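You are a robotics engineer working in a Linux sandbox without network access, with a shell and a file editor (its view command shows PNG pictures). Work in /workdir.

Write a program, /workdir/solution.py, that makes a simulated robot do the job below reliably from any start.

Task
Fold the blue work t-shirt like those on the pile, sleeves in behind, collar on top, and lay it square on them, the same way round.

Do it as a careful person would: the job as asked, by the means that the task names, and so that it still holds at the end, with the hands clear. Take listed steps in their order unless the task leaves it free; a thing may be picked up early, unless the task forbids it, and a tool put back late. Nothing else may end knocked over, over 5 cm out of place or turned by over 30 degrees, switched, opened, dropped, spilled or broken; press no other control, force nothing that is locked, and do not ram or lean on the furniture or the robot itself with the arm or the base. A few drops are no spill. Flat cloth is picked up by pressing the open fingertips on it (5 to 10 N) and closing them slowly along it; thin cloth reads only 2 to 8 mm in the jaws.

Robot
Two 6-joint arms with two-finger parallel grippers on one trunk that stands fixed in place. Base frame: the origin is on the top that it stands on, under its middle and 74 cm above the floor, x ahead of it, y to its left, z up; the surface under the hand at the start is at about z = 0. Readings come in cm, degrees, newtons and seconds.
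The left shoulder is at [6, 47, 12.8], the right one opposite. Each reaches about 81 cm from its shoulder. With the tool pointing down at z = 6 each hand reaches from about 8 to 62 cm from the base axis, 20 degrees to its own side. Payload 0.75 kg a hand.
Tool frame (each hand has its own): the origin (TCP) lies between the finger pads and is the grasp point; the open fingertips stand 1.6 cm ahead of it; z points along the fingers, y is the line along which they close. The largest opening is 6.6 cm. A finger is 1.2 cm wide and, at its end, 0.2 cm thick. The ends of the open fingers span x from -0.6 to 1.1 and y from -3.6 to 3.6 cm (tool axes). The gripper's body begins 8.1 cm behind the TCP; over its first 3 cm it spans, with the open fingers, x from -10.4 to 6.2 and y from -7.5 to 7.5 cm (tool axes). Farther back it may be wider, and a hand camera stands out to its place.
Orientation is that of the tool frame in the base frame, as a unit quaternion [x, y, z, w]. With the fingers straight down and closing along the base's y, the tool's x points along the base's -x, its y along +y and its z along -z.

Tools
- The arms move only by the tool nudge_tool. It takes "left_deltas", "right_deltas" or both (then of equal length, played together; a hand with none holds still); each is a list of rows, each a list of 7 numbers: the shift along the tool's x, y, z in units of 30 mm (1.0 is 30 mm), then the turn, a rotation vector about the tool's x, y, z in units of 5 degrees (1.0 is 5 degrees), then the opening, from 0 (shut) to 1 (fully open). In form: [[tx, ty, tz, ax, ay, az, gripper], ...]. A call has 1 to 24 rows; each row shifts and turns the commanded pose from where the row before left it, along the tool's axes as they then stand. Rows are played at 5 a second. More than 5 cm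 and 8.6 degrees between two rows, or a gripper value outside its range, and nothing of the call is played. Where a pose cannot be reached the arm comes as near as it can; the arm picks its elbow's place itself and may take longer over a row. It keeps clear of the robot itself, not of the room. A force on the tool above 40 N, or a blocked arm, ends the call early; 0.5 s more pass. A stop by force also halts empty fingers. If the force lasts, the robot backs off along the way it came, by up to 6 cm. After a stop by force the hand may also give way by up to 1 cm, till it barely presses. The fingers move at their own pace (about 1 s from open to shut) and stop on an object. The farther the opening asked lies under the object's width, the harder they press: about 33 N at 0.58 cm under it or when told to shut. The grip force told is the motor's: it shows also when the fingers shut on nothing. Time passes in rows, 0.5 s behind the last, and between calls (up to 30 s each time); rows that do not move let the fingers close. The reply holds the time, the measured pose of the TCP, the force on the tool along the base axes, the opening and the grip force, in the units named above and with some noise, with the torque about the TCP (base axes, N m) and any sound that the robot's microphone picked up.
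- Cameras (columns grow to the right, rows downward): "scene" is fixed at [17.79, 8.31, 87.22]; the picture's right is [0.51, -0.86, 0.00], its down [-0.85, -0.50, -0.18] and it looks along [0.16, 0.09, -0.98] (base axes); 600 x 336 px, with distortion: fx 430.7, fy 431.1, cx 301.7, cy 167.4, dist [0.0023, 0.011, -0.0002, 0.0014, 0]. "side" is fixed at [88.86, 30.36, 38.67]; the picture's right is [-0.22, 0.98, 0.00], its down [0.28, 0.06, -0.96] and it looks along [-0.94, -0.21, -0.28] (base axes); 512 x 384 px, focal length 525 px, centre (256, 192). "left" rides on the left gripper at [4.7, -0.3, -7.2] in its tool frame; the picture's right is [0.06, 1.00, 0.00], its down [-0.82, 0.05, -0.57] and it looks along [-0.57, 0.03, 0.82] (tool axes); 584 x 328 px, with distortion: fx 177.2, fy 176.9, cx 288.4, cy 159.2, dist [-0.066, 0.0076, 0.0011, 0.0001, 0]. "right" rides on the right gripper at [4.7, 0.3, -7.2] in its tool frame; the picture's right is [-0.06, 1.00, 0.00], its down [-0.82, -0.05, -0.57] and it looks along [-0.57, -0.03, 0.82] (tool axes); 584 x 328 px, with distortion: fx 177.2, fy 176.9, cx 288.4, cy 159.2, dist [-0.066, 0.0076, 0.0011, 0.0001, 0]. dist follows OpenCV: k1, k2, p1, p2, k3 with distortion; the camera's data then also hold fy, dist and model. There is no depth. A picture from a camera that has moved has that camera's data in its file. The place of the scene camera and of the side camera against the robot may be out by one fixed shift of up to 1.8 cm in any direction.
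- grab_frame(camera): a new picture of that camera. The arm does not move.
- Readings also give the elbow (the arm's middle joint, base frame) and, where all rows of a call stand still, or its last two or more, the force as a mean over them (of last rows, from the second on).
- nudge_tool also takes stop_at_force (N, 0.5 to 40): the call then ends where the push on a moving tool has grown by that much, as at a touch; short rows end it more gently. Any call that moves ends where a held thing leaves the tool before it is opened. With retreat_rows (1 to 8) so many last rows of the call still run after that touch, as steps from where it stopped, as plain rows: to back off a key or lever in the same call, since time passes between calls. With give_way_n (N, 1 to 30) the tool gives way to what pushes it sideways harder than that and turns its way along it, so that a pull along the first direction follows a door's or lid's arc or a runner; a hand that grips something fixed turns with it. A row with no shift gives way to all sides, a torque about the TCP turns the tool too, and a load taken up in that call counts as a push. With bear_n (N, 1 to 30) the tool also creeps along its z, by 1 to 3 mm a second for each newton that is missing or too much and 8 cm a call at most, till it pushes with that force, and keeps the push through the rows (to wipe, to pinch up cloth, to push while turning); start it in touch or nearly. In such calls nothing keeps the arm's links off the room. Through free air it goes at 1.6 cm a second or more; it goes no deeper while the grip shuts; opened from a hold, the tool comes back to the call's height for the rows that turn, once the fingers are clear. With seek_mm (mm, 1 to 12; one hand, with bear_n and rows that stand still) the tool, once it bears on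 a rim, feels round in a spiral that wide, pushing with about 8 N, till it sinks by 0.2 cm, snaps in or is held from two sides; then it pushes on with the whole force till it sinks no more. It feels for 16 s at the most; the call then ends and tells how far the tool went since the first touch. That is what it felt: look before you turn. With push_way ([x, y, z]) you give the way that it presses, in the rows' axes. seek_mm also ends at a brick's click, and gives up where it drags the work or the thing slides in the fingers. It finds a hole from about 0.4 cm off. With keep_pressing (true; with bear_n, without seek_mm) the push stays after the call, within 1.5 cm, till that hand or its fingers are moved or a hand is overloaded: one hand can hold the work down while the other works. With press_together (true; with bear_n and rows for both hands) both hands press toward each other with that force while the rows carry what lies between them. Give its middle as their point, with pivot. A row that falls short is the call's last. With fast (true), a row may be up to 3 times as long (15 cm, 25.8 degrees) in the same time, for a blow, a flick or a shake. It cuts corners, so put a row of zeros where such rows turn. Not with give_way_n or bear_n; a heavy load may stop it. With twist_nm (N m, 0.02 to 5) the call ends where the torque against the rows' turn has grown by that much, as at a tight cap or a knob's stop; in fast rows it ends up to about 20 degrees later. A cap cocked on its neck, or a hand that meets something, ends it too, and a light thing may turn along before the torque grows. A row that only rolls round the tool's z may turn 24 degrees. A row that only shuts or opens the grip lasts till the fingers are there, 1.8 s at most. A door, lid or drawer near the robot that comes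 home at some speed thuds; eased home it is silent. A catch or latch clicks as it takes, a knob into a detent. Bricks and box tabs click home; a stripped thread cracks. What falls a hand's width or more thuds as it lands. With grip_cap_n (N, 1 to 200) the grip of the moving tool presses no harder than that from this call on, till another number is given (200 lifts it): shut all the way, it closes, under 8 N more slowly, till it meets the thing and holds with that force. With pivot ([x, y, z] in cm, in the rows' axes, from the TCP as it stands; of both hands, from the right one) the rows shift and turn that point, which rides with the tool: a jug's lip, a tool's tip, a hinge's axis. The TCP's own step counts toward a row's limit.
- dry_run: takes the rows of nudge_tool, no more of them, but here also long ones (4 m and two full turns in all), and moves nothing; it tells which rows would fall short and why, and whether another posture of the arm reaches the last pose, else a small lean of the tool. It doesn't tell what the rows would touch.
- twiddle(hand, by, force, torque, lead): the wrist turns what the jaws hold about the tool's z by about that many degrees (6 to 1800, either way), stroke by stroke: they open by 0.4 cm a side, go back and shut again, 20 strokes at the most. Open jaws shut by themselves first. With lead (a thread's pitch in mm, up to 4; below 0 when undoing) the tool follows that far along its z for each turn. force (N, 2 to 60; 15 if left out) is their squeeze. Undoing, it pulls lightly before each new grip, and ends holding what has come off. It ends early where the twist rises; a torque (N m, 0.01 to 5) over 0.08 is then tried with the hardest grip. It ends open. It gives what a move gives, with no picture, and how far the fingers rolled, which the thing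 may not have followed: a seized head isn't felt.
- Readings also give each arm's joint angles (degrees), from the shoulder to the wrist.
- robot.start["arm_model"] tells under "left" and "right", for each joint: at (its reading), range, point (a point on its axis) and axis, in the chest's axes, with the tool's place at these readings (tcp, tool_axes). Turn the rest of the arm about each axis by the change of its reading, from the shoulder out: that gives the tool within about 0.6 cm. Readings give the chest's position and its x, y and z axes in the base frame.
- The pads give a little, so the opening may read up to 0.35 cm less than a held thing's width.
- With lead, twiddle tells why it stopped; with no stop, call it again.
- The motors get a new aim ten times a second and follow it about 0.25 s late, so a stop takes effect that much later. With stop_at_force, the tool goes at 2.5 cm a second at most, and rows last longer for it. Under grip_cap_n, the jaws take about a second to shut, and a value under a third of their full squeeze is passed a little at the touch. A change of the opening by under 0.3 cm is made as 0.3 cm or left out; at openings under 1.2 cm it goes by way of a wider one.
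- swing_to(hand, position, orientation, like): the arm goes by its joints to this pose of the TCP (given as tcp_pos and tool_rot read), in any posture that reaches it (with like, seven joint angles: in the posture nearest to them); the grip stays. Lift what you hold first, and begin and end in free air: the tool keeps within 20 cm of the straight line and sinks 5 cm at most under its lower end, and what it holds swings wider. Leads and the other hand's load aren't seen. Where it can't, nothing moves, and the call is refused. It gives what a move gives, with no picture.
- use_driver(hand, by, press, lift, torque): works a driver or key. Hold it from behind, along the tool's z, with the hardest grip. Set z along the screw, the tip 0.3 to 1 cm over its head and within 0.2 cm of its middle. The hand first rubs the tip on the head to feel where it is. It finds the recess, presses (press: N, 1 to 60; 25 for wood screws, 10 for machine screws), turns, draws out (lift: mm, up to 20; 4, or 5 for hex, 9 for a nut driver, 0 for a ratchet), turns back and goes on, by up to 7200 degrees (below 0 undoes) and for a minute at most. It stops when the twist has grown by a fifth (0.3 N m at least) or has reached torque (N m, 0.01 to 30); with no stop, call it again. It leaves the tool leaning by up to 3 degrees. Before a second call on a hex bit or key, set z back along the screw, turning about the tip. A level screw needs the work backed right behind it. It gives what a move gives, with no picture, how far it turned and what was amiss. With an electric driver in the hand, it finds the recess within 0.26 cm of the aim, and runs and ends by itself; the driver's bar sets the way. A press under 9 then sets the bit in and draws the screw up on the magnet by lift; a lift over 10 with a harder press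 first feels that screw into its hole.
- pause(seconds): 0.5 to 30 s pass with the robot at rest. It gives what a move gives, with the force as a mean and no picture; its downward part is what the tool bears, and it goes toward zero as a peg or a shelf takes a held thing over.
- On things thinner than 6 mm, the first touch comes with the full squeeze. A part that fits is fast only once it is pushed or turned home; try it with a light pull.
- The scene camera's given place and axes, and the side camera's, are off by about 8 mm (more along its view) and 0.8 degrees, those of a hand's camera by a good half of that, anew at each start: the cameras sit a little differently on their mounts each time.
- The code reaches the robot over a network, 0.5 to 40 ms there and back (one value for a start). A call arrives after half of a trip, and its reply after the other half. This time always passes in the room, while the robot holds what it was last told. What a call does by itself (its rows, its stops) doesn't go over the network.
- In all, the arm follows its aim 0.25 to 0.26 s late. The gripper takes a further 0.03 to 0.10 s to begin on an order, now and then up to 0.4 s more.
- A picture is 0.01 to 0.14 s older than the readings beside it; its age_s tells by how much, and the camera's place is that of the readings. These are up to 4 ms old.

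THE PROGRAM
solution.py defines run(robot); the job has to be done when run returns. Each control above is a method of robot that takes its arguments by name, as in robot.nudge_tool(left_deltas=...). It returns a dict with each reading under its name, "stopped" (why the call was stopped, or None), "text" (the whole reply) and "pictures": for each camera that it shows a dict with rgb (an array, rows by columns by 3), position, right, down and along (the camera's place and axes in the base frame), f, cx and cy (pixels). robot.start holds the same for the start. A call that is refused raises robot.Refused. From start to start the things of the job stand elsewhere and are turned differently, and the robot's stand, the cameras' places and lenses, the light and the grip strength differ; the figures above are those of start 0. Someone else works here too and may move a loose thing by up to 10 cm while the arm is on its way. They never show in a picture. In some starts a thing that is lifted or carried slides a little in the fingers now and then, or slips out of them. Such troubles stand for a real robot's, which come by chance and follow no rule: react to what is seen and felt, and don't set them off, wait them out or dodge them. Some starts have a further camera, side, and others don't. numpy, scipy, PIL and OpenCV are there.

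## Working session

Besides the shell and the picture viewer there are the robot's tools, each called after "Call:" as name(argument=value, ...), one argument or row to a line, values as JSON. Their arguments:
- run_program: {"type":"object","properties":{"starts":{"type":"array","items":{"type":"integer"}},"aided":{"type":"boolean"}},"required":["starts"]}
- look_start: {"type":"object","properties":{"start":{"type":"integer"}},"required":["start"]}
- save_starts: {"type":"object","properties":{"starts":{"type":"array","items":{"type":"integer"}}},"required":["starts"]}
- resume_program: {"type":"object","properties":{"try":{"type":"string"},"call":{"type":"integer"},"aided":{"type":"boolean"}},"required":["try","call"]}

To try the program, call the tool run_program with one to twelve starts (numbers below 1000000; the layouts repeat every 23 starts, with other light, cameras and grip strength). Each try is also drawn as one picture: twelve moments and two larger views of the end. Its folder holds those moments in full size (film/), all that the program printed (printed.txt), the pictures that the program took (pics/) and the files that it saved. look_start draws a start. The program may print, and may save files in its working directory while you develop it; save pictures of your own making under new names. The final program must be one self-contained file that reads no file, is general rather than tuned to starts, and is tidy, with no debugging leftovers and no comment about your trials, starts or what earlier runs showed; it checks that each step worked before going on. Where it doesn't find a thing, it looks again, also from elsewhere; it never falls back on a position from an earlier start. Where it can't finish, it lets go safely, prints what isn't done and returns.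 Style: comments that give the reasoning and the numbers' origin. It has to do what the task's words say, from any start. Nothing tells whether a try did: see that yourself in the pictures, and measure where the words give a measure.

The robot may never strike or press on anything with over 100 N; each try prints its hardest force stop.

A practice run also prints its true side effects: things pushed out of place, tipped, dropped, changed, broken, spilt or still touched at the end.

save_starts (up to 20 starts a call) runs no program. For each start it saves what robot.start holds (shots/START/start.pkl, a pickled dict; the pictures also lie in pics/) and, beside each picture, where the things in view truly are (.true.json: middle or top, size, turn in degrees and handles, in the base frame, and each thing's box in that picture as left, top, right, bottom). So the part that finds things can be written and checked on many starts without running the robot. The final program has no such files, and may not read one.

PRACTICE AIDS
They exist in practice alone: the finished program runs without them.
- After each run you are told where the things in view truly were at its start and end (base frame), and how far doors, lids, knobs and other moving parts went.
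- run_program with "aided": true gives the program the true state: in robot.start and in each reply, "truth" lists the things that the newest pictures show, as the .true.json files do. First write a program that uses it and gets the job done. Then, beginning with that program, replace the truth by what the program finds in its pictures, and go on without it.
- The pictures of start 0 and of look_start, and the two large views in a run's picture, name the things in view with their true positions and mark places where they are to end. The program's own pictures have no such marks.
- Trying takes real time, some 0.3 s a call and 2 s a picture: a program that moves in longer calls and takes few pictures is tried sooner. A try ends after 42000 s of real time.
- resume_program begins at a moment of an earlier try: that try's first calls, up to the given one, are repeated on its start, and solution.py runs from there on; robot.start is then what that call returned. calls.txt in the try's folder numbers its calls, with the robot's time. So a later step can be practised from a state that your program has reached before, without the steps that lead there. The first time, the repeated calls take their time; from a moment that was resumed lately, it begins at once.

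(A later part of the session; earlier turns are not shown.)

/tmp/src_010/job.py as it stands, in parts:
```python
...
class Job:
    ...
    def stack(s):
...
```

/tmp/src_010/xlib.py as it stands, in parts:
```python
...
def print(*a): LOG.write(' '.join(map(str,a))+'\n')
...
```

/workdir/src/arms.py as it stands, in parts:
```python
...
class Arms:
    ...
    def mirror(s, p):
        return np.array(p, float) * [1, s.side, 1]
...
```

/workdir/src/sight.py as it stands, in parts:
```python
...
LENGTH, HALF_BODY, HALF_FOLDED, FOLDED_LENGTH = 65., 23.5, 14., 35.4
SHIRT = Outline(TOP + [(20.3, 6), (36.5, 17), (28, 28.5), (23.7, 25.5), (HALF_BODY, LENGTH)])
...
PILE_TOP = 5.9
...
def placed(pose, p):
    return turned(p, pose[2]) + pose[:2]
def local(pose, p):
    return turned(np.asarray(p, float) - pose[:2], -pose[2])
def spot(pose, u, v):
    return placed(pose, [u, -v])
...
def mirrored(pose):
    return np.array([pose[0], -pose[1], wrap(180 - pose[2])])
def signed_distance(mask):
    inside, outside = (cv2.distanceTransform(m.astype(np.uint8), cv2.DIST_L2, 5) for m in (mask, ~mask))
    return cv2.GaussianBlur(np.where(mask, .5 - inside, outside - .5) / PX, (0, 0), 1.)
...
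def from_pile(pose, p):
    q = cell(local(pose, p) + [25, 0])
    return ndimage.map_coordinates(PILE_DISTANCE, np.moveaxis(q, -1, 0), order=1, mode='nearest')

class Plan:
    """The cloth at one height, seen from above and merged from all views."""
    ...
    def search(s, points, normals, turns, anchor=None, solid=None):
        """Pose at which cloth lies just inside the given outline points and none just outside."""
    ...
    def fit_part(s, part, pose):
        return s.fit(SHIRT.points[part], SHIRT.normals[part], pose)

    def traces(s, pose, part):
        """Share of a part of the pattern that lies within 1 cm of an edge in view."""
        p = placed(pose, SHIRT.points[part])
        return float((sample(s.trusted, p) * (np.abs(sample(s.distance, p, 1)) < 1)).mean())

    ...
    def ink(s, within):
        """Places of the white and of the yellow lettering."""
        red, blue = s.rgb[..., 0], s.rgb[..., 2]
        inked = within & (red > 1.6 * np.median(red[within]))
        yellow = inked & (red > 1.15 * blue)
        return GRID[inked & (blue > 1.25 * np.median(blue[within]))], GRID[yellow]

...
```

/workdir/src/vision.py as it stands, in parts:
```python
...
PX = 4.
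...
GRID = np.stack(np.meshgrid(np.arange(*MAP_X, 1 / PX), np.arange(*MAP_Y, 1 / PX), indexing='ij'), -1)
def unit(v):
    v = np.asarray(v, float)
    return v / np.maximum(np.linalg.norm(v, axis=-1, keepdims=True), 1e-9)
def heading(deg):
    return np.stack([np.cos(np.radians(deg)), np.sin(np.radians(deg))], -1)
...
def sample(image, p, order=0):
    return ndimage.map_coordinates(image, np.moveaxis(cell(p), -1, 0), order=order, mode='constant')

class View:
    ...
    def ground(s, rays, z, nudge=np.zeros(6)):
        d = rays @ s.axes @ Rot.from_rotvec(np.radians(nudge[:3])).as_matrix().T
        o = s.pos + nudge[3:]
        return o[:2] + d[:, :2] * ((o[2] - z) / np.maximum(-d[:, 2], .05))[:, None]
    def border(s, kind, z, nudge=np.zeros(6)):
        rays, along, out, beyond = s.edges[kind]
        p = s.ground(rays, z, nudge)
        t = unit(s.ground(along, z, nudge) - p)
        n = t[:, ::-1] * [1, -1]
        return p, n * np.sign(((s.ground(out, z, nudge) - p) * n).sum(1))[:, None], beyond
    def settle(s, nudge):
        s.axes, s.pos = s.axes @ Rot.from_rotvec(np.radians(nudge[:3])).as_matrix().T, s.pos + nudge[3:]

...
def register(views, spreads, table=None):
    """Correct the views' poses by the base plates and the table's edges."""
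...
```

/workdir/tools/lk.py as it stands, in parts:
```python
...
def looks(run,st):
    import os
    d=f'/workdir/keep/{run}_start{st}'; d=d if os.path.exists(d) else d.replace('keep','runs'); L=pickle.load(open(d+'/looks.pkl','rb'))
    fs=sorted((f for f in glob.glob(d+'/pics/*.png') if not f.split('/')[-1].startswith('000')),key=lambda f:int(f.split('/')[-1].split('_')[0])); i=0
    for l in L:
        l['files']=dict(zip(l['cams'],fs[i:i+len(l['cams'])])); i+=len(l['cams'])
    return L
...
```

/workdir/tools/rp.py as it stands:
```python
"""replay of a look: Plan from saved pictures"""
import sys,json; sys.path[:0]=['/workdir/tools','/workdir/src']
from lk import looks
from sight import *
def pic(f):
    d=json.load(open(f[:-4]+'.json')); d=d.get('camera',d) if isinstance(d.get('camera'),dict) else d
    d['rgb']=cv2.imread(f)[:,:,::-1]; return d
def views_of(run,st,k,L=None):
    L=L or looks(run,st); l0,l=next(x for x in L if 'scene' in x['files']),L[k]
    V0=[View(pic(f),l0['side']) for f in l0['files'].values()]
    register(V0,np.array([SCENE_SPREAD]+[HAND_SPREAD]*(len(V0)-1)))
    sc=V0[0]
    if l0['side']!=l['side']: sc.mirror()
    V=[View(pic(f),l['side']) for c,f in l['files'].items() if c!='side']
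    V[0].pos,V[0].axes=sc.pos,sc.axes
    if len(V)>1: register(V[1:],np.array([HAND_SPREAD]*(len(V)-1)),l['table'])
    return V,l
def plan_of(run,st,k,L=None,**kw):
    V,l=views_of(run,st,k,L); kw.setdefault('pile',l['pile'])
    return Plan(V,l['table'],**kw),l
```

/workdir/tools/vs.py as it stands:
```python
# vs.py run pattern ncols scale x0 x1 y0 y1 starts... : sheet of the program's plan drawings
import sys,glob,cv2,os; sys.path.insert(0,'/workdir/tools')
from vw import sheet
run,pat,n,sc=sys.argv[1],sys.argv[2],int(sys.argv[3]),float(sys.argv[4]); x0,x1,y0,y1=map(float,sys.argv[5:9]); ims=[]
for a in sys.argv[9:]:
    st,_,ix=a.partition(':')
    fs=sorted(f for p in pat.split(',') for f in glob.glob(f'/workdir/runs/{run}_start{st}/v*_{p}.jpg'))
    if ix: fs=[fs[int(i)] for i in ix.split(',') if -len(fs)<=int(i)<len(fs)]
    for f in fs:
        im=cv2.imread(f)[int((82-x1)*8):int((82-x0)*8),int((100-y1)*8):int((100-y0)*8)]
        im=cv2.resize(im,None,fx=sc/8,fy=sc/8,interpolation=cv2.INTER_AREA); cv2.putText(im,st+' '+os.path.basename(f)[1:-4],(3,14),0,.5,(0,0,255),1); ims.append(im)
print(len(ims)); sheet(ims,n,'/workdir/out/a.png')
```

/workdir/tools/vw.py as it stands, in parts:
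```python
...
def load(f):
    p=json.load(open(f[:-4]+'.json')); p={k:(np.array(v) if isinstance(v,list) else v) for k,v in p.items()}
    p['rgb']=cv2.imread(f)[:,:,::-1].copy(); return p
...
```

```bash
cd /workdir; python3 tools/vs.py 025 lobe1,sleeve 5 4.4 0 66 -45 45 73 82:3,4,5,6,7,8,9,10 91:1,2,3,4
```

```text
19
```

View /workdir/out/a.png

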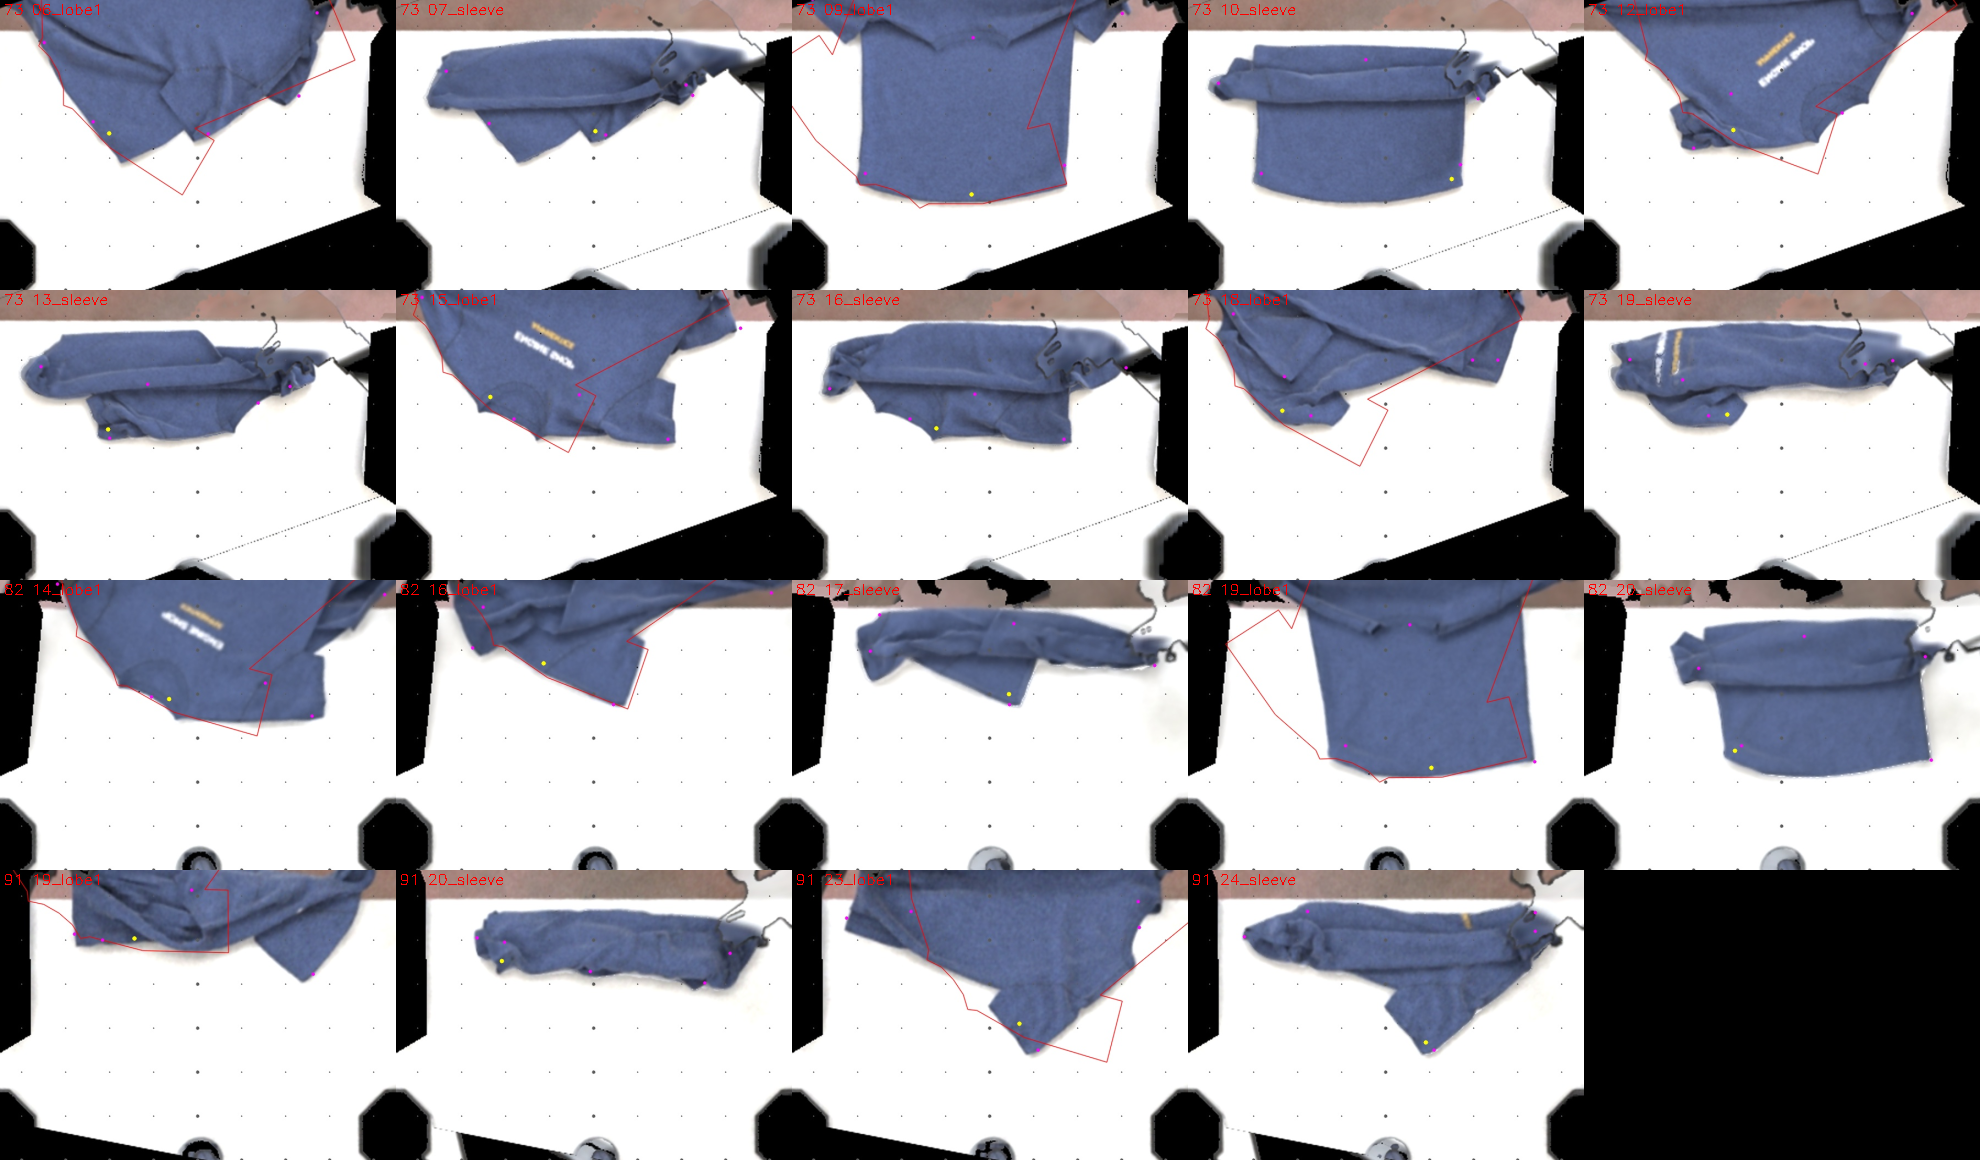

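```bash
cd /workdir; cat > tools/mk_lobes.py <<'E'
import sys,glob,pickle,copy; sys.path[:0]=['/workdir/tools','/workdir/src']
from rp import *
def scene_of(L):
    k=[i for i,l in enumerate(L) if 'scene' in l['files']][0]; l=L[k]
    V=[View(pic(f),l['side']) for f in list(l['files'].values())+list(L[k-1]['files'].values())]
    register(V,np.array([SCENE_SPREAD]+[HAND_SPREAD]*4)); return V[0],l['side']
if __name__=='__main__':
  out=[]
  for d in sorted(glob.glob('/workdir/keep/02[345]_start*')):
    run,st=d[14:].split('_start'); L=looks(run,st); sc,s0=scene_of(L)
    for k,l in enumerate(L):
        if l['tag']=='lobe2' and 'scene' in l['files']:
            for m in (1,-1):
                sd=l['side']*m; v=View(pic(l['files']['scene']),l['side'])
                v.pos,v.axes=sc.pos,sc.axes
                if sd!=s0: v.mirror()
                tb=l['table'] if m>0 else l['table'][[0,1,3,2]]; pl=l['pile'] if m>0 else mirrored(l['pile'])
                p=Plan([v],tb,pile=pl); p.views=None; rgb=p.rgb; p.rgb=None
                held=l['pose']['N'][:2] if m>0 else l['pose']['P'][:2]*[1,-1]
                te=l['truth'].get('tee'); tr=np.array(te['own_corners']+[te['neck']])*[1,sd,1] if te else None
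                out.append(dict(id=f'{run}_{st}_{k}_{m}',cloth=np.packbits(p.cloth),known=np.packbits(p.known),held=held,truth=tr,jpg=cv2.imencode('.jpg',np.clip(rgb*300,0,255).astype(np.uint8)[:,:,::-1])[1]))
  pickle.dump(out,open('/workdir/out/lobes.pkl','wb')); print(len(out))
E
(python3 tools/mk_lobes.py > out/mk.log 2>&1 &) ; cat > /tmp/tie.py <<'E'
import sys,glob,pickle,copy; sys.path[:0]=['/workdir/tools','/workdir/src']
from mk_lobes import *
def tie(v,plan,table,rounds=(3,1.5,.8)):
    x=np.zeros(6)
    for gate in rounds:
        p,n,beyond=v.border(CLOTH,.4,x); miss=sample(plan.distance,p,1); g=unit(np.stack([sample(q,p,1) for q in plan.slope],-1))
        ok=(beyond==TABLE)&(sample(plan.trusted,p)>0)&(np.abs(miss)<gate)&((g*n).sum(1)>.9)
        rays,g,at=v.edges[CLOTH][0][ok],g[ok],(p*g).sum(1)[ok]-miss[ok]
        x=least_squares(lambda x:np.r_[((v.ground(rays,.4,x)*g).sum(1)-at)*4/.5/np.sqrt(len(rays)),x/SCENE_SPREAD],x,loss='soft_l1').x
    v.settle(x); return x
def pile_err(V,l):
    t=l['truth']; s=[t[k] for k in sorted(t) if k!='tee']
    return s
for d in sorted(glob.glob('/workdir/keep/02[45]_start*')):
    run,st=d[14:].split('_start'); L=looks(run,st)
    ks=[k for k,l in enumerate(L) if l['tag']=='tuck']; kr=[k for k,l in enumerate(L) if l['tag']=='ready']
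    if not ks or not kr: continue
    sc,s0=scene_of(L); l=L[ks[0]]
    V=[View(pic(f),l['side']) for f in l['files'].values()]; V[0].pos,V[0].axes=sc.pos,sc.axes
    if l['side']!=s0: V[0].mirror()
    register(V[1:],np.array([HAND_SPREAD]*2),l['table'])
    H=Plan(V[1:],l['table'],pile=l['pile']); v0=copy.copy(V[0]); x=tie(V[0],H,l['table'])
    r=L[kr[0]]; t=r['truth']; s=[t[k] for k in sorted(t) if k!='tee'][-1]; p=np.r_[s['centre'][:2],s['yaw']]; p=p if r['side']>0 else mirrored(p)
    res=[]
    for cam in (v0,V[0]):
        w=View(pic(r['files']['scene']),r['side']); w.pos,w.axes=cam.pos,cam.axes
        if r['side']!=l['side']: w.mirror()
        pl=Plan([w],r['table'],PILE_TOP); white=pl.ink(pl.cloth&(from_pile(p,GRID)<-4))[0]; c=np.percentile(local(p,white),[4,96],axis=0).mean(0)+[.5*r['side'],.9]
        pl=Plan([w],r['table'],.7,r['pile']); nk=np.array(t['tee']['neck'][:2])*[1,r['side']]
        pose,sh=pl.fit_part((np.abs(SHIRT.u)<16)&(SHIRT.v<7),np.r_[nk+1.8*heading(68),-22]); e=local(pose,nk)+[0,1.8]
        res.append(f'pile {np.round(c,1)} neck {np.round(-e,1)}')
    print(run,st,sc.marks,' -> '.join(res),flush=True)
E
python3 /tmp/tie.py; cat out/mk.log
```

```text
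024 47 (13, 3) pile [-0.3 -0.1] neck [-0.3  0.2] -> pile [-0.2 -0.1] neck [-0.2  0. ]
024 48 (14, 2) pile [-0.3 -0.3] neck [ 0.  -0.1] -> pile [-0.4 -0.2] neck [-0.2 -0.2]
024 55 (13, 2) pile [-0.  -0.1] neck [-0.1 -0.1] -> pile [-0.3  0.2] neck [-0.2 -0.1]
024 56 (12, 2) pile [-0.1 -0. ] neck [-0.5  0.3] -> pile [-0.6 -0.1] neck [-0.6  0.3]
024 58 (14, 2) pile [-0.3 -0.2] neck [0.3 0.9] -> pile [-0.5 -0.6] neck [0.2 0.4]
024 60 (10, 2) pile [-0.1  0. ] neck [ 0.2 -0.1] -> pile [-0.6  0.3] neck [-0.4 -0.1]
024 62 (5, 1) pile [-0.3 -0.1] neck [ 0.1 -0.3] -> pile [-0.5 -0. ] neck [-0.2 -0.2]
025 69 (7, 2) pile [-0.9 -1.5] neck [-0.6 -0.9] -> pile [-0.9 -0.3] neck [-0.7 -0.4]
025 70 (12, 2) pile [-0.2 -0.1] neck [-0.3  0.2] -> pile [-0.3  0.1] neck [-0.7  0.1]
025 71 (14, 2) pile [-0.2 -0.1] neck [-0.3  0. ] -> pile [-0.4 -0.1] neck [-0.5 -0.1]
025 72 (13, 2) pile [-0.3 -0.2] neck [ 0.  -0.5] -> pile [ 0.1 -0.1] neck [ 0.5 -0.5]
025 76 (6, 2) pile [-0.9 -1.4] neck [-0.7 -0.7] -> pile [-1.3 -0.5] neck [-1.2 -0.4]
025 78 (5, 1) pile [-0.6 -0.2] neck [-0.8 -0.2] -> pile [-0.6 -0.4] neck [-0.5 -0.4]
025 81 (13, 3) pile [-0.2 -0.2] neck [0.6 0.6] -> pile [-0.3 -0.4] neck [0.6 0.3]
025 86 (11, 2) pile [-0.3 -0.1] neck [-0.6 -0. ] -> pile [-0.4  0.1] neck [-0.7  0. ]
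025 87 (14, 2) pile [-0.4 -0.2] neck [-0.4 -0.1] -> pile [-0.5 -0.2] neck [-0.6 -0.2]
025 91 (9, 2) pile [-0.3 -0.2] neck [-0.6 -0.1] -> pile [-0.4  0.1] neck [-0.8  0.1]
```

```bash
cd /workdir; sleep 45; cat out/mk.log; cat > /tmp/lb.py <<'E'
import sys,pickle; sys.path[:0]=['/workdir/tools','/workdir/src']
from sight import *
U,V=SHIRT.u,SHIRT.v
def plan_from(e):
    s=Plan.__new__(Plan); sh=GRID.shape[:2]; un=lambda a:np.unpackbits(a)[:sh[0]*sh[1]].reshape(sh).astype(bool)
    s.cloth,s.known=un(e['cloth']),un(e['known'])
    s.evidence = np.where(s.cloth, 1., np.where(s.known, -1., 0.)).astype(np.float32)
    nearest = ndimage.distance_transform_edt(~s.known, return_distances=False, return_indices=True)
    s.distance = signed_distance(s.cloth[tuple(nearest)]).clip(-99, 99)
    s.slope = np.gradient(cv2.GaussianBlur(s.distance, (0, 0), 2.), 1 / PX)
    s.trusted = cv2.erode(s.known.astype(np.uint8), np.ones((3, 3), np.uint8)); return s
def cands(e):
    plan=plan_from(e); part=(U<9)&(V<40); corner=np.array([2-HALF_BODY,2-LENGTH]); out=[]
    for turns,slack in ((range(30,66,5),7),(range(30,51,5),14),(range(55,66,5),16),(range(65,81,5),25)):
        pose=plan.search(SHIRT.points[part],SHIRT.normals[part],turns,(corner,e['held'],slack))
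        pose=plan.fit_part((U<8)&(U>-30)&(V<14),pose)[0]
        tr=[plan.traces(pose,p) for p in ((np.abs(U)<9)&(V<5),(U<-9)&(U>-30)&(V<14),(U<-29)&(V>12)&(V<27))]
        place=spot(pose,-17.2,7.1); t=e['truth']; err=np.linalg.norm(spot(pose,0,1.8)-t[4,:2]) if t is not None else np.nan
        out.append([*pose,*tr,np.linalg.norm(placed(pose,corner)-e['held']),err,np.linalg.norm(place-[6,47])])
    return np.array(out)
if __name__=='__main__':
    E=pickle.load(open('/workdir/out/lobes.pkl','rb'))
    from multiprocessing import Pool
    cv2.setNumThreads(1)
    pickle.dump(Pool(2).map(cands,E),open('/workdir/out/lobec.pkl','wb'))
E
ls -la out/lobes.pkl && time python3 /tmp/lb.py
```

```text
256
-rw-r--r-- 1 agent agent 32826796 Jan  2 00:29 out/lobes.pkl
real	0m15.006s
user	0m25.058s
sys	0m1.126s
```

```bash
cd /workdir; cat > /tmp/lc.py <<'E'
import pickle,numpy as np
E=pickle.load(open('out/lobes.pkl','rb')); C=np.array(pickle.load(open('out/lobec.pkl','rb')))
np.set_printoptions(suppress=True,precision=2,linewidth=200)
old=lambda c:(36<c[2]<60)and c[6]<16.5 and c[3]>.68 and c[4]>.68 and 16<c[8]<69.5
n=0;good=0
for i,(e,c) in enumerate(zip(E,C)):
    o=old(c[0]); ok=c[:,7]<2.5
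    if o:
        n+=1; good+=ok[0]
        if not ok[0]: print('FALSE',e['id'],c[0,2:],'best',c[np.nanargmin(c[:,7]),2:] if not np.isnan(c[0,7]) else '')
    elif ok.any(): k=np.flatnonzero(ok); k=k[np.argmax(c[k,3]+c[k,4])]; print('missed',e['id'],k,c[k,2:])
print(len(E)//2,n,good)
for i,(e,c) in enumerate(zip(E,C)):
    for k in range(4):
        if c[k,7]>=2.5 and c[k,3]>.68 and c[k,4]>.68 and 25<c[k,2]<80: print('wrong',e['id'],k,c[k,2:])
E
python3 /tmp/lc.py
```

```text
missed 023_107_10_1 0 [59.17  0.85  1.    0.71 20.61  1.61 56.62]
missed 023_24_4_1 0 [37.21  0.35  0.92  0.48  7.71  0.55 54.74]
missed 023_25_7_1 3 [56.36  0.9   0.46  0.14 23.17  1.6  67.92]
missed 023_29_3_1 0 [48.04  0.9   0.54  0.48 14.62  1.18 41.76]
FALSE 023_29_18_1 [39.45  0.75  0.96  0.38  9.37  4.47 49.32] best [39.45  0.75  0.96  0.38  9.37  4.47 49.32]
FALSE 023_29_18_-1 [41.19  0.8   0.79  0.1   7.45 53.09 41.98] best [77.34  0.5   0.88  0.38 29.86 40.31 54.89]
missed 023_36_8_1 0 [35.53  0.8   0.83  0.71 10.28  0.54 50.15]
missed 023_36_11_1 1 [58.64  0.95  0.96  0.86 18.78  0.27 68.2 ]
FALSE 024_46_6_1 [49.78  0.8   1.    0.95  3.19  2.64 40.97] best [52.91  0.85  1.    0.33  4.78  0.77 42.11]
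FALSE 024_46_15_1 [37.32  0.8   0.92  0.43  4.47 13.16 46.7 ] best [53.47  0.85  1.    0.95 11.8   0.57 52.51]
missed 024_47_4_1 0 [35.67  0.25  0.88  0.48  7.52  1.13 55.68]
missed 024_49_16_1 1 [52.46  0.95  0.96  0.95 14.06  0.42 60.23]
missed 024_50_12_-1 0 [44.6   0.4   0.96  0.57 15.83  0.52 57.11]
missed 024_51_14_1 0 [35.47  0.8   0.88  0.33  5.31  1.16 53.5 ]
missed 024_51_20_1 0 [34.96  0.15  0.92  0.62  9.59  1.18 53.47]
missed 024_52_8_-1 0 [34.69  0.6   1.    0.57  9.27  1.09 41.69]
FALSE 024_55_4_1 [51.88  0.75  0.75  0.29 14.57 14.57 61.48] best [51.88  0.75  0.75  0.29 14.57 14.57 61.48]
missed 024_55_26_-1 0 [38.61  0.7   0.42  0.24  6.06  1.86 44.95]
missed 025_70_4_1 0 [37.44  0.4   0.88  0.52  8.35  0.5  55.67]
missed 025_70_24_-1 1 [37.54  0.3   0.5   0.52 19.1   2.39 51.  ]
missed 025_72_5_1 1 [54.29  0.9   0.67  0.57 18.18  0.38 58.09]
missed 025_73_12_-1 2 [55.37  0.9   0.67  0.62 12.7   0.36 58.19]
missed 025_73_15_1 2 [65.89  1.    0.46  0.29 17.86  0.62 54.19]
missed 025_76_4_1 1 [54.82  0.8   0.54  0.57 13.5   0.35 56.05]
missed 025_82_11_-1 0 [50.51  0.6   0.83  0.57  3.33  2.07 42.86]
FALSE 025_82_14_1 [39.93  0.7   0.96  0.14  6.72 14.56 52.2 ] best [61.    0.75  0.88  0.9  16.65  0.15 61.83]
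missed 025_82_16_1 1 [34.58  0.05  0.79  0.71 10.56  1.71 54.34]
missed 025_91_23_-1 1 [19.95  0.85  0.88  0.33 15.22  2.01 39.25]
128 72 66
wrong 023_103_5_1 3 [57.64  0.9   0.71  0.05 14.53 16.3  64.  ]
wrong 023_103_5_-1 0 [35.45  0.75  0.79  0.14  0.97 52.84 43.81]
wrong 023_103_5_-1 1 [35.45  0.75  0.79  0.14  0.97 52.84 43.81]
wrong 023_107_5_1 2 [54.97  0.85  0.75  0.05 14.55 13.46 56.65]
wrong 023_107_5_1 3 [55.73  0.85  0.71  0.05 14.84 14.18 57.26]
wrong 023_107_20_1 3 [60.33  0.9   0.75  0.    8.19 13.76 60.97]
wrong 023_24_4_1 1 [54.67  0.7   0.83  0.29 15.21 14.68 62.15]
wrong 023_24_13_1 3 [66.87  0.7   0.71  0.   12.   14.95 66.24]
wrong 023_25_5_1 3 [63.17  0.85  0.79  0.1  20.47 13.68 61.75]
wrong 023_27_7_1 3 [64.21  0.75  0.75  0.    5.93 15.09 62.09]
wrong 023_28_11_-1 3 [64.33  0.8   0.75  0.    9.66 14.45 52.37]
wrong 023_28_13_1 2 [49.11  0.85  0.92  0.33  4.92  2.87 45.65]
wrong 023_28_15_1 3 [64.42  0.85  0.79  0.   11.04 13.09 54.18]
wrong 023_28_17_1 2 [48.71  0.8   0.88  0.33  5.02  2.95 45.16]
wrong 023_29_6_-1 2 [48.06  0.7   0.92  0.19  4.13  5.79 55.68]
wrong 023_29_12_1 3 [65.86  0.7   0.71  0.   11.98 15.9  65.91]
wrong 023_29_18_1 0 [39.45  0.75  0.96  0.38  9.37  4.47 49.32]
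wrong 023_29_18_1 1 [38.92  0.75  0.92  0.33  9.19  4.86 49.16]
wrong 023_29_18_1 3 [59.72  0.8   0.75  0.14 17.04 12.95 60.17]
wrong 023_29_18_-1 0 [41.19  0.8   0.79  0.1   7.45 53.09 41.98]
wrong 023_29_18_-1 1 [39.32  0.75  0.83  0.24  7.3  54.77 41.25]
wrong 023_29_20_-1 1 [39.36  0.75  0.79  0.    4.51 30.17 50.23]
wrong 023_36_5_1 1 [50.42  0.7   1.    0.33 14.46 15.2  63.72]
wrong 023_36_5_1 2 [51.93  0.8   0.96  0.24 15.11 17.13 65.04]
wrong 023_36_5_1 3 [61.5   0.75  0.75  0.05 19.64 24.35 70.5 ]
wrong 023_36_8_1 2 [49.58  0.75  0.71  0.14 11.45 14.1  56.22]
wrong 023_39_6_-1 3 [62.69  0.8   0.71  0.    8.22 15.27 63.27]
wrong 024_46_6_1 0 [49.78  0.8   1.    0.95  3.19  2.64 40.97]
wrong 024_46_6_1 1 [49.78  0.8   1.    0.95  3.19  2.64 40.97]
wrong 024_46_15_1 0 [37.32  0.8   0.92  0.43  4.47 13.16 46.7 ]
wrong 024_46_15_1 3 [67.66  0.8   0.75  0.   18.4  14.3  63.6 ]
wrong 024_46_18_1 2 [59.13  0.9   0.71  0.1  16.67 15.28 48.87]
wrong 024_46_18_1 3 [60.55  0.85  0.71  0.1  18.25 15.22 49.1 ]
wrong 024_46_18_-1 0 [35.1   0.75  0.75  0.1   2.63 54.41 55.81]
wrong 024_46_18_-1 1 [35.1   0.75  0.75  0.1   2.63 54.41 55.81]
wrong 024_47_4_1 1 [54.07  0.7   0.96  0.33 15.47 15.98 63.5 ]
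wrong 024_47_4_1 2 [54.48  0.7   0.92  0.19 15.47 17.09 64.19]
wrong 024_47_7_1 3 [64.38  0.85  0.75  0.    8.75 14.44 62.65]
wrong 024_48_27_1 1 [43.69  0.7   1.    0.29 19.33  6.46 49.36]
wrong 024_48_30_-1 2 [49.14  0.9   0.88  0.19  4.77  3.37 58.48]
wrong 024_49_7_1 3 [65.06  0.85  0.71  0.   14.43 14.07 65.46]
wrong 024_49_10_1 1 [51.18  0.7   0.79  0.33 16.08 16.46 60.34]
wrong 024_49_13_1 2 [57.29  0.75  0.71  0.29 20.61 19.04 62.23]
wrong 024_49_16_1 0 [35.27  0.9   0.92  0.43  8.2  14.55 53.35]
wrong 024_49_23_-1 2 [48.2   0.7   0.92  0.1   5.59  5.63 57.13]
wrong 024_50_3_1 2 [54.98  0.7   0.88  0.1  13.6  15.79 51.78]
wrong 024_50_3_1 3 [60.16  0.75  0.71  0.   16.03 20.   54.78]
wrong 024_50_9_-1 3 [61.07  0.8   0.71  0.   12.67 16.78 60.94]
wrong 024_50_12_-1 3 [65.72  0.75  0.75  0.   23.7  20.5  70.19]
wrong 024_51_23_1 3 [65.55  0.75  0.75  0.    8.99 12.41 65.12]
wrong 024_52_3_1 3 [68.28  0.75  0.75  0.   20.46 15.12 59.32]
wrong 024_52_14_-1 2 [46.59  0.7   0.92  0.19  3.46  5.21 43.95]
wrong 024_52_14_-1 3 [60.85  0.7   0.75  0.   10.32 15.54 51.69]
wrong 024_52_16_1 3 [61.9   0.8   0.75  0.    9.09 13.94 50.34]
wrong 024_55_4_1 0 [51.88  0.75  0.75  0.29 14.57 14.57 61.48]
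wrong 024_55_4_1 1 [52.08  0.8   0.88  0.29 14.37 15.61 62.07]
wrong 024_55_4_1 2 [53.05  0.8   0.96  0.24 14.57 17.22 63.03]
wrong 024_55_7_1 3 [64.55  0.8   0.71  0.    8.56 14.17 63.62]
wrong 024_56_4_1 2 [54.66  0.7   0.75  0.1  15.9  18.1  63.91]
wrong 025_70_4_1 2 [55.65  0.8   1.    0.19 16.08 16.63 64.02]
wrong 025_71_18_-1 3 [65.3   0.85  0.79  0.   12.97 14.03 50.9 ]
wrong 025_73_9_-1 0 [71.71  0.8   0.96  0.76 13.11 37.03 59.6 ]
wrong 025_73_9_-1 2 [71.43  0.8   0.96  0.9  13.28 37.13 59.08]
wrong 025_73_9_-1 3 [72.23  0.8   0.96  0.57 13.09 36.96 60.24]
wrong 025_78_5_1 3 [63.84  0.7   0.71  0.05 19.25 25.16 69.81]
wrong 025_78_8_1 3 [64.43  0.8   0.75  0.    7.96 14.71 63.26]
wrong 025_78_19_-1 3 [63.62  0.9   0.71  0.    9.12 12.38 49.04]
wrong 025_82_7_1 2 [60.37  0.75  0.71  0.   17.39 16.18 56.26]
wrong 025_82_7_1 3 [59.43  0.8   0.75  0.   16.96 15.41 55.69]
wrong 025_82_14_1 0 [39.93  0.7   0.96  0.14  6.72 14.56 52.2 ]
wrong 025_82_14_1 1 [40.85  0.75  0.88  0.14  7.29 14.18 52.4 ]
wrong 025_82_19_-1 2 [71.12  0.7   0.96  0.43 13.57 36.45 45.82]
wrong 025_82_19_-1 3 [72.5   0.75  0.92  0.1  13.52 35.85 47.6 ]
```

```bash
cd /workdir; cat > /tmp/ld.py <<'E'
import pickle,numpy as np,itertools
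E=pickle.load(open('out/lobes.pkl','rb')); C=np.array(pickle.load(open('out/lobec.pkl','rb'))).reshape(-1,2,4,9)
res=[]
for ks in ([0],[0,1],[0,2],[1,2],[0,1,2]):
  c=C[:,:,ks].reshape(len(C),-1,9)
  for wc,wd,lo,hi,mc,ms,th in itertools.product((.5,1),(0,.02,.04),(33,35),(63,67),(.2,.55,.68),(.5,.6,.68),np.arange(1.3,2.3,.1)):
    sc=c[...,3]+c[...,4]+wc*c[...,5]-wd*np.maximum(c[...,6]-8,0)
    sc=np.where((c[...,2]>lo)&(c[...,2]<hi)&(c[...,3]>mc)&(c[...,4]>ms)&(c[...,8]<69.5)&(sc>th),sc,0)
    k=sc.argmax(1); acc=sc.max(1)>0; err=c[np.arange(len(c)),k,7]
    g,b=(acc&(err<3)).sum(),(acc&(err>=3)).sum(); res.append((g-1.5*b,g,b,ks,wc,wd,lo,hi,mc,ms,round(th,1)))
res.sort(key=lambda r:-r[0])
for r in res[:8]: print(r)
for ks in ([0],[0,1],[0,2],[1,2]): print([r for r in res if r[3]==ks][0])
print([r for r in res if r[8]>.6 and r[9]>.55][:3])
E
python3 /tmp/ld.py
```

```text
(np.float64(76.0), np.int64(76), np.int64(0), [1, 2], 1, 0.02, 33, 63, 0.2, 0.5, np.float64(2.0))
(np.float64(76.0), np.int64(76), np.int64(0), [1, 2], 1, 0.02, 33, 63, 0.2, 0.6, np.float64(2.0))
(np.float64(76.0), np.int64(76), np.int64(0), [1, 2], 1, 0.02, 33, 63, 0.55, 0.5, np.float64(2.0))
(np.float64(76.0), np.int64(76), np.int64(0), [1, 2], 1, 0.02, 33, 63, 0.55, 0.6, np.float64(2.0))
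(np.float64(76.0), np.int64(76), np.int64(0), [1, 2], 1, 0.02, 33, 67, 0.2, 0.5, np.float64(2.0))
(np.float64(76.0), np.int64(76), np.int64(0), [1, 2], 1, 0.02, 33, 67, 0.2, 0.6, np.float64(2.0))
(np.float64(76.0), np.int64(76), np.int64(0), [1, 2], 1, 0.02, 33, 67, 0.55, 0.5, np.float64(2.0))
(np.float64(76.0), np.int64(76), np.int64(0), [1, 2], 1, 0.02, 33, 67, 0.55, 0.6, np.float64(2.0))
(np.float64(70.5), np.int64(75), np.int64(3), [0], 1, 0, 33, 63, 0.2, 0.5, np.float64(1.9))
(np.float64(73.0), np.int64(73), np.int64(0), [0, 1], 1, 0, 33, 63, 0.2, 0.5, np.float64(2.1))
(np.float64(75.5), np.int64(77), np.int64(1), [0, 2], 1, 0, 33, 63, 0.2, 0.5, np.float64(2.0))
(np.float64(76.0), np.int64(76), np.int64(0), [1, 2], 1, 0.02, 33, 63, 0.2, 0.5, np.float64(2.0))
[(np.float64(74.0), np.int64(74), np.int64(0), [0, 2], 1, 0, 33, 63, 0.68, 0.6, np.float64(2.1)), (np.float64(74.0), np.int64(74), np.int64(0), [0, 2], 1, 0, 33, 67, 0.68, 0.6, np.float64(2.1)), (np.float64(74.0), np.int64(74), np.int64(0), [0, 2], 1, 0, 35, 63, 0.68, 0.6, np.float64(2.1))]
```

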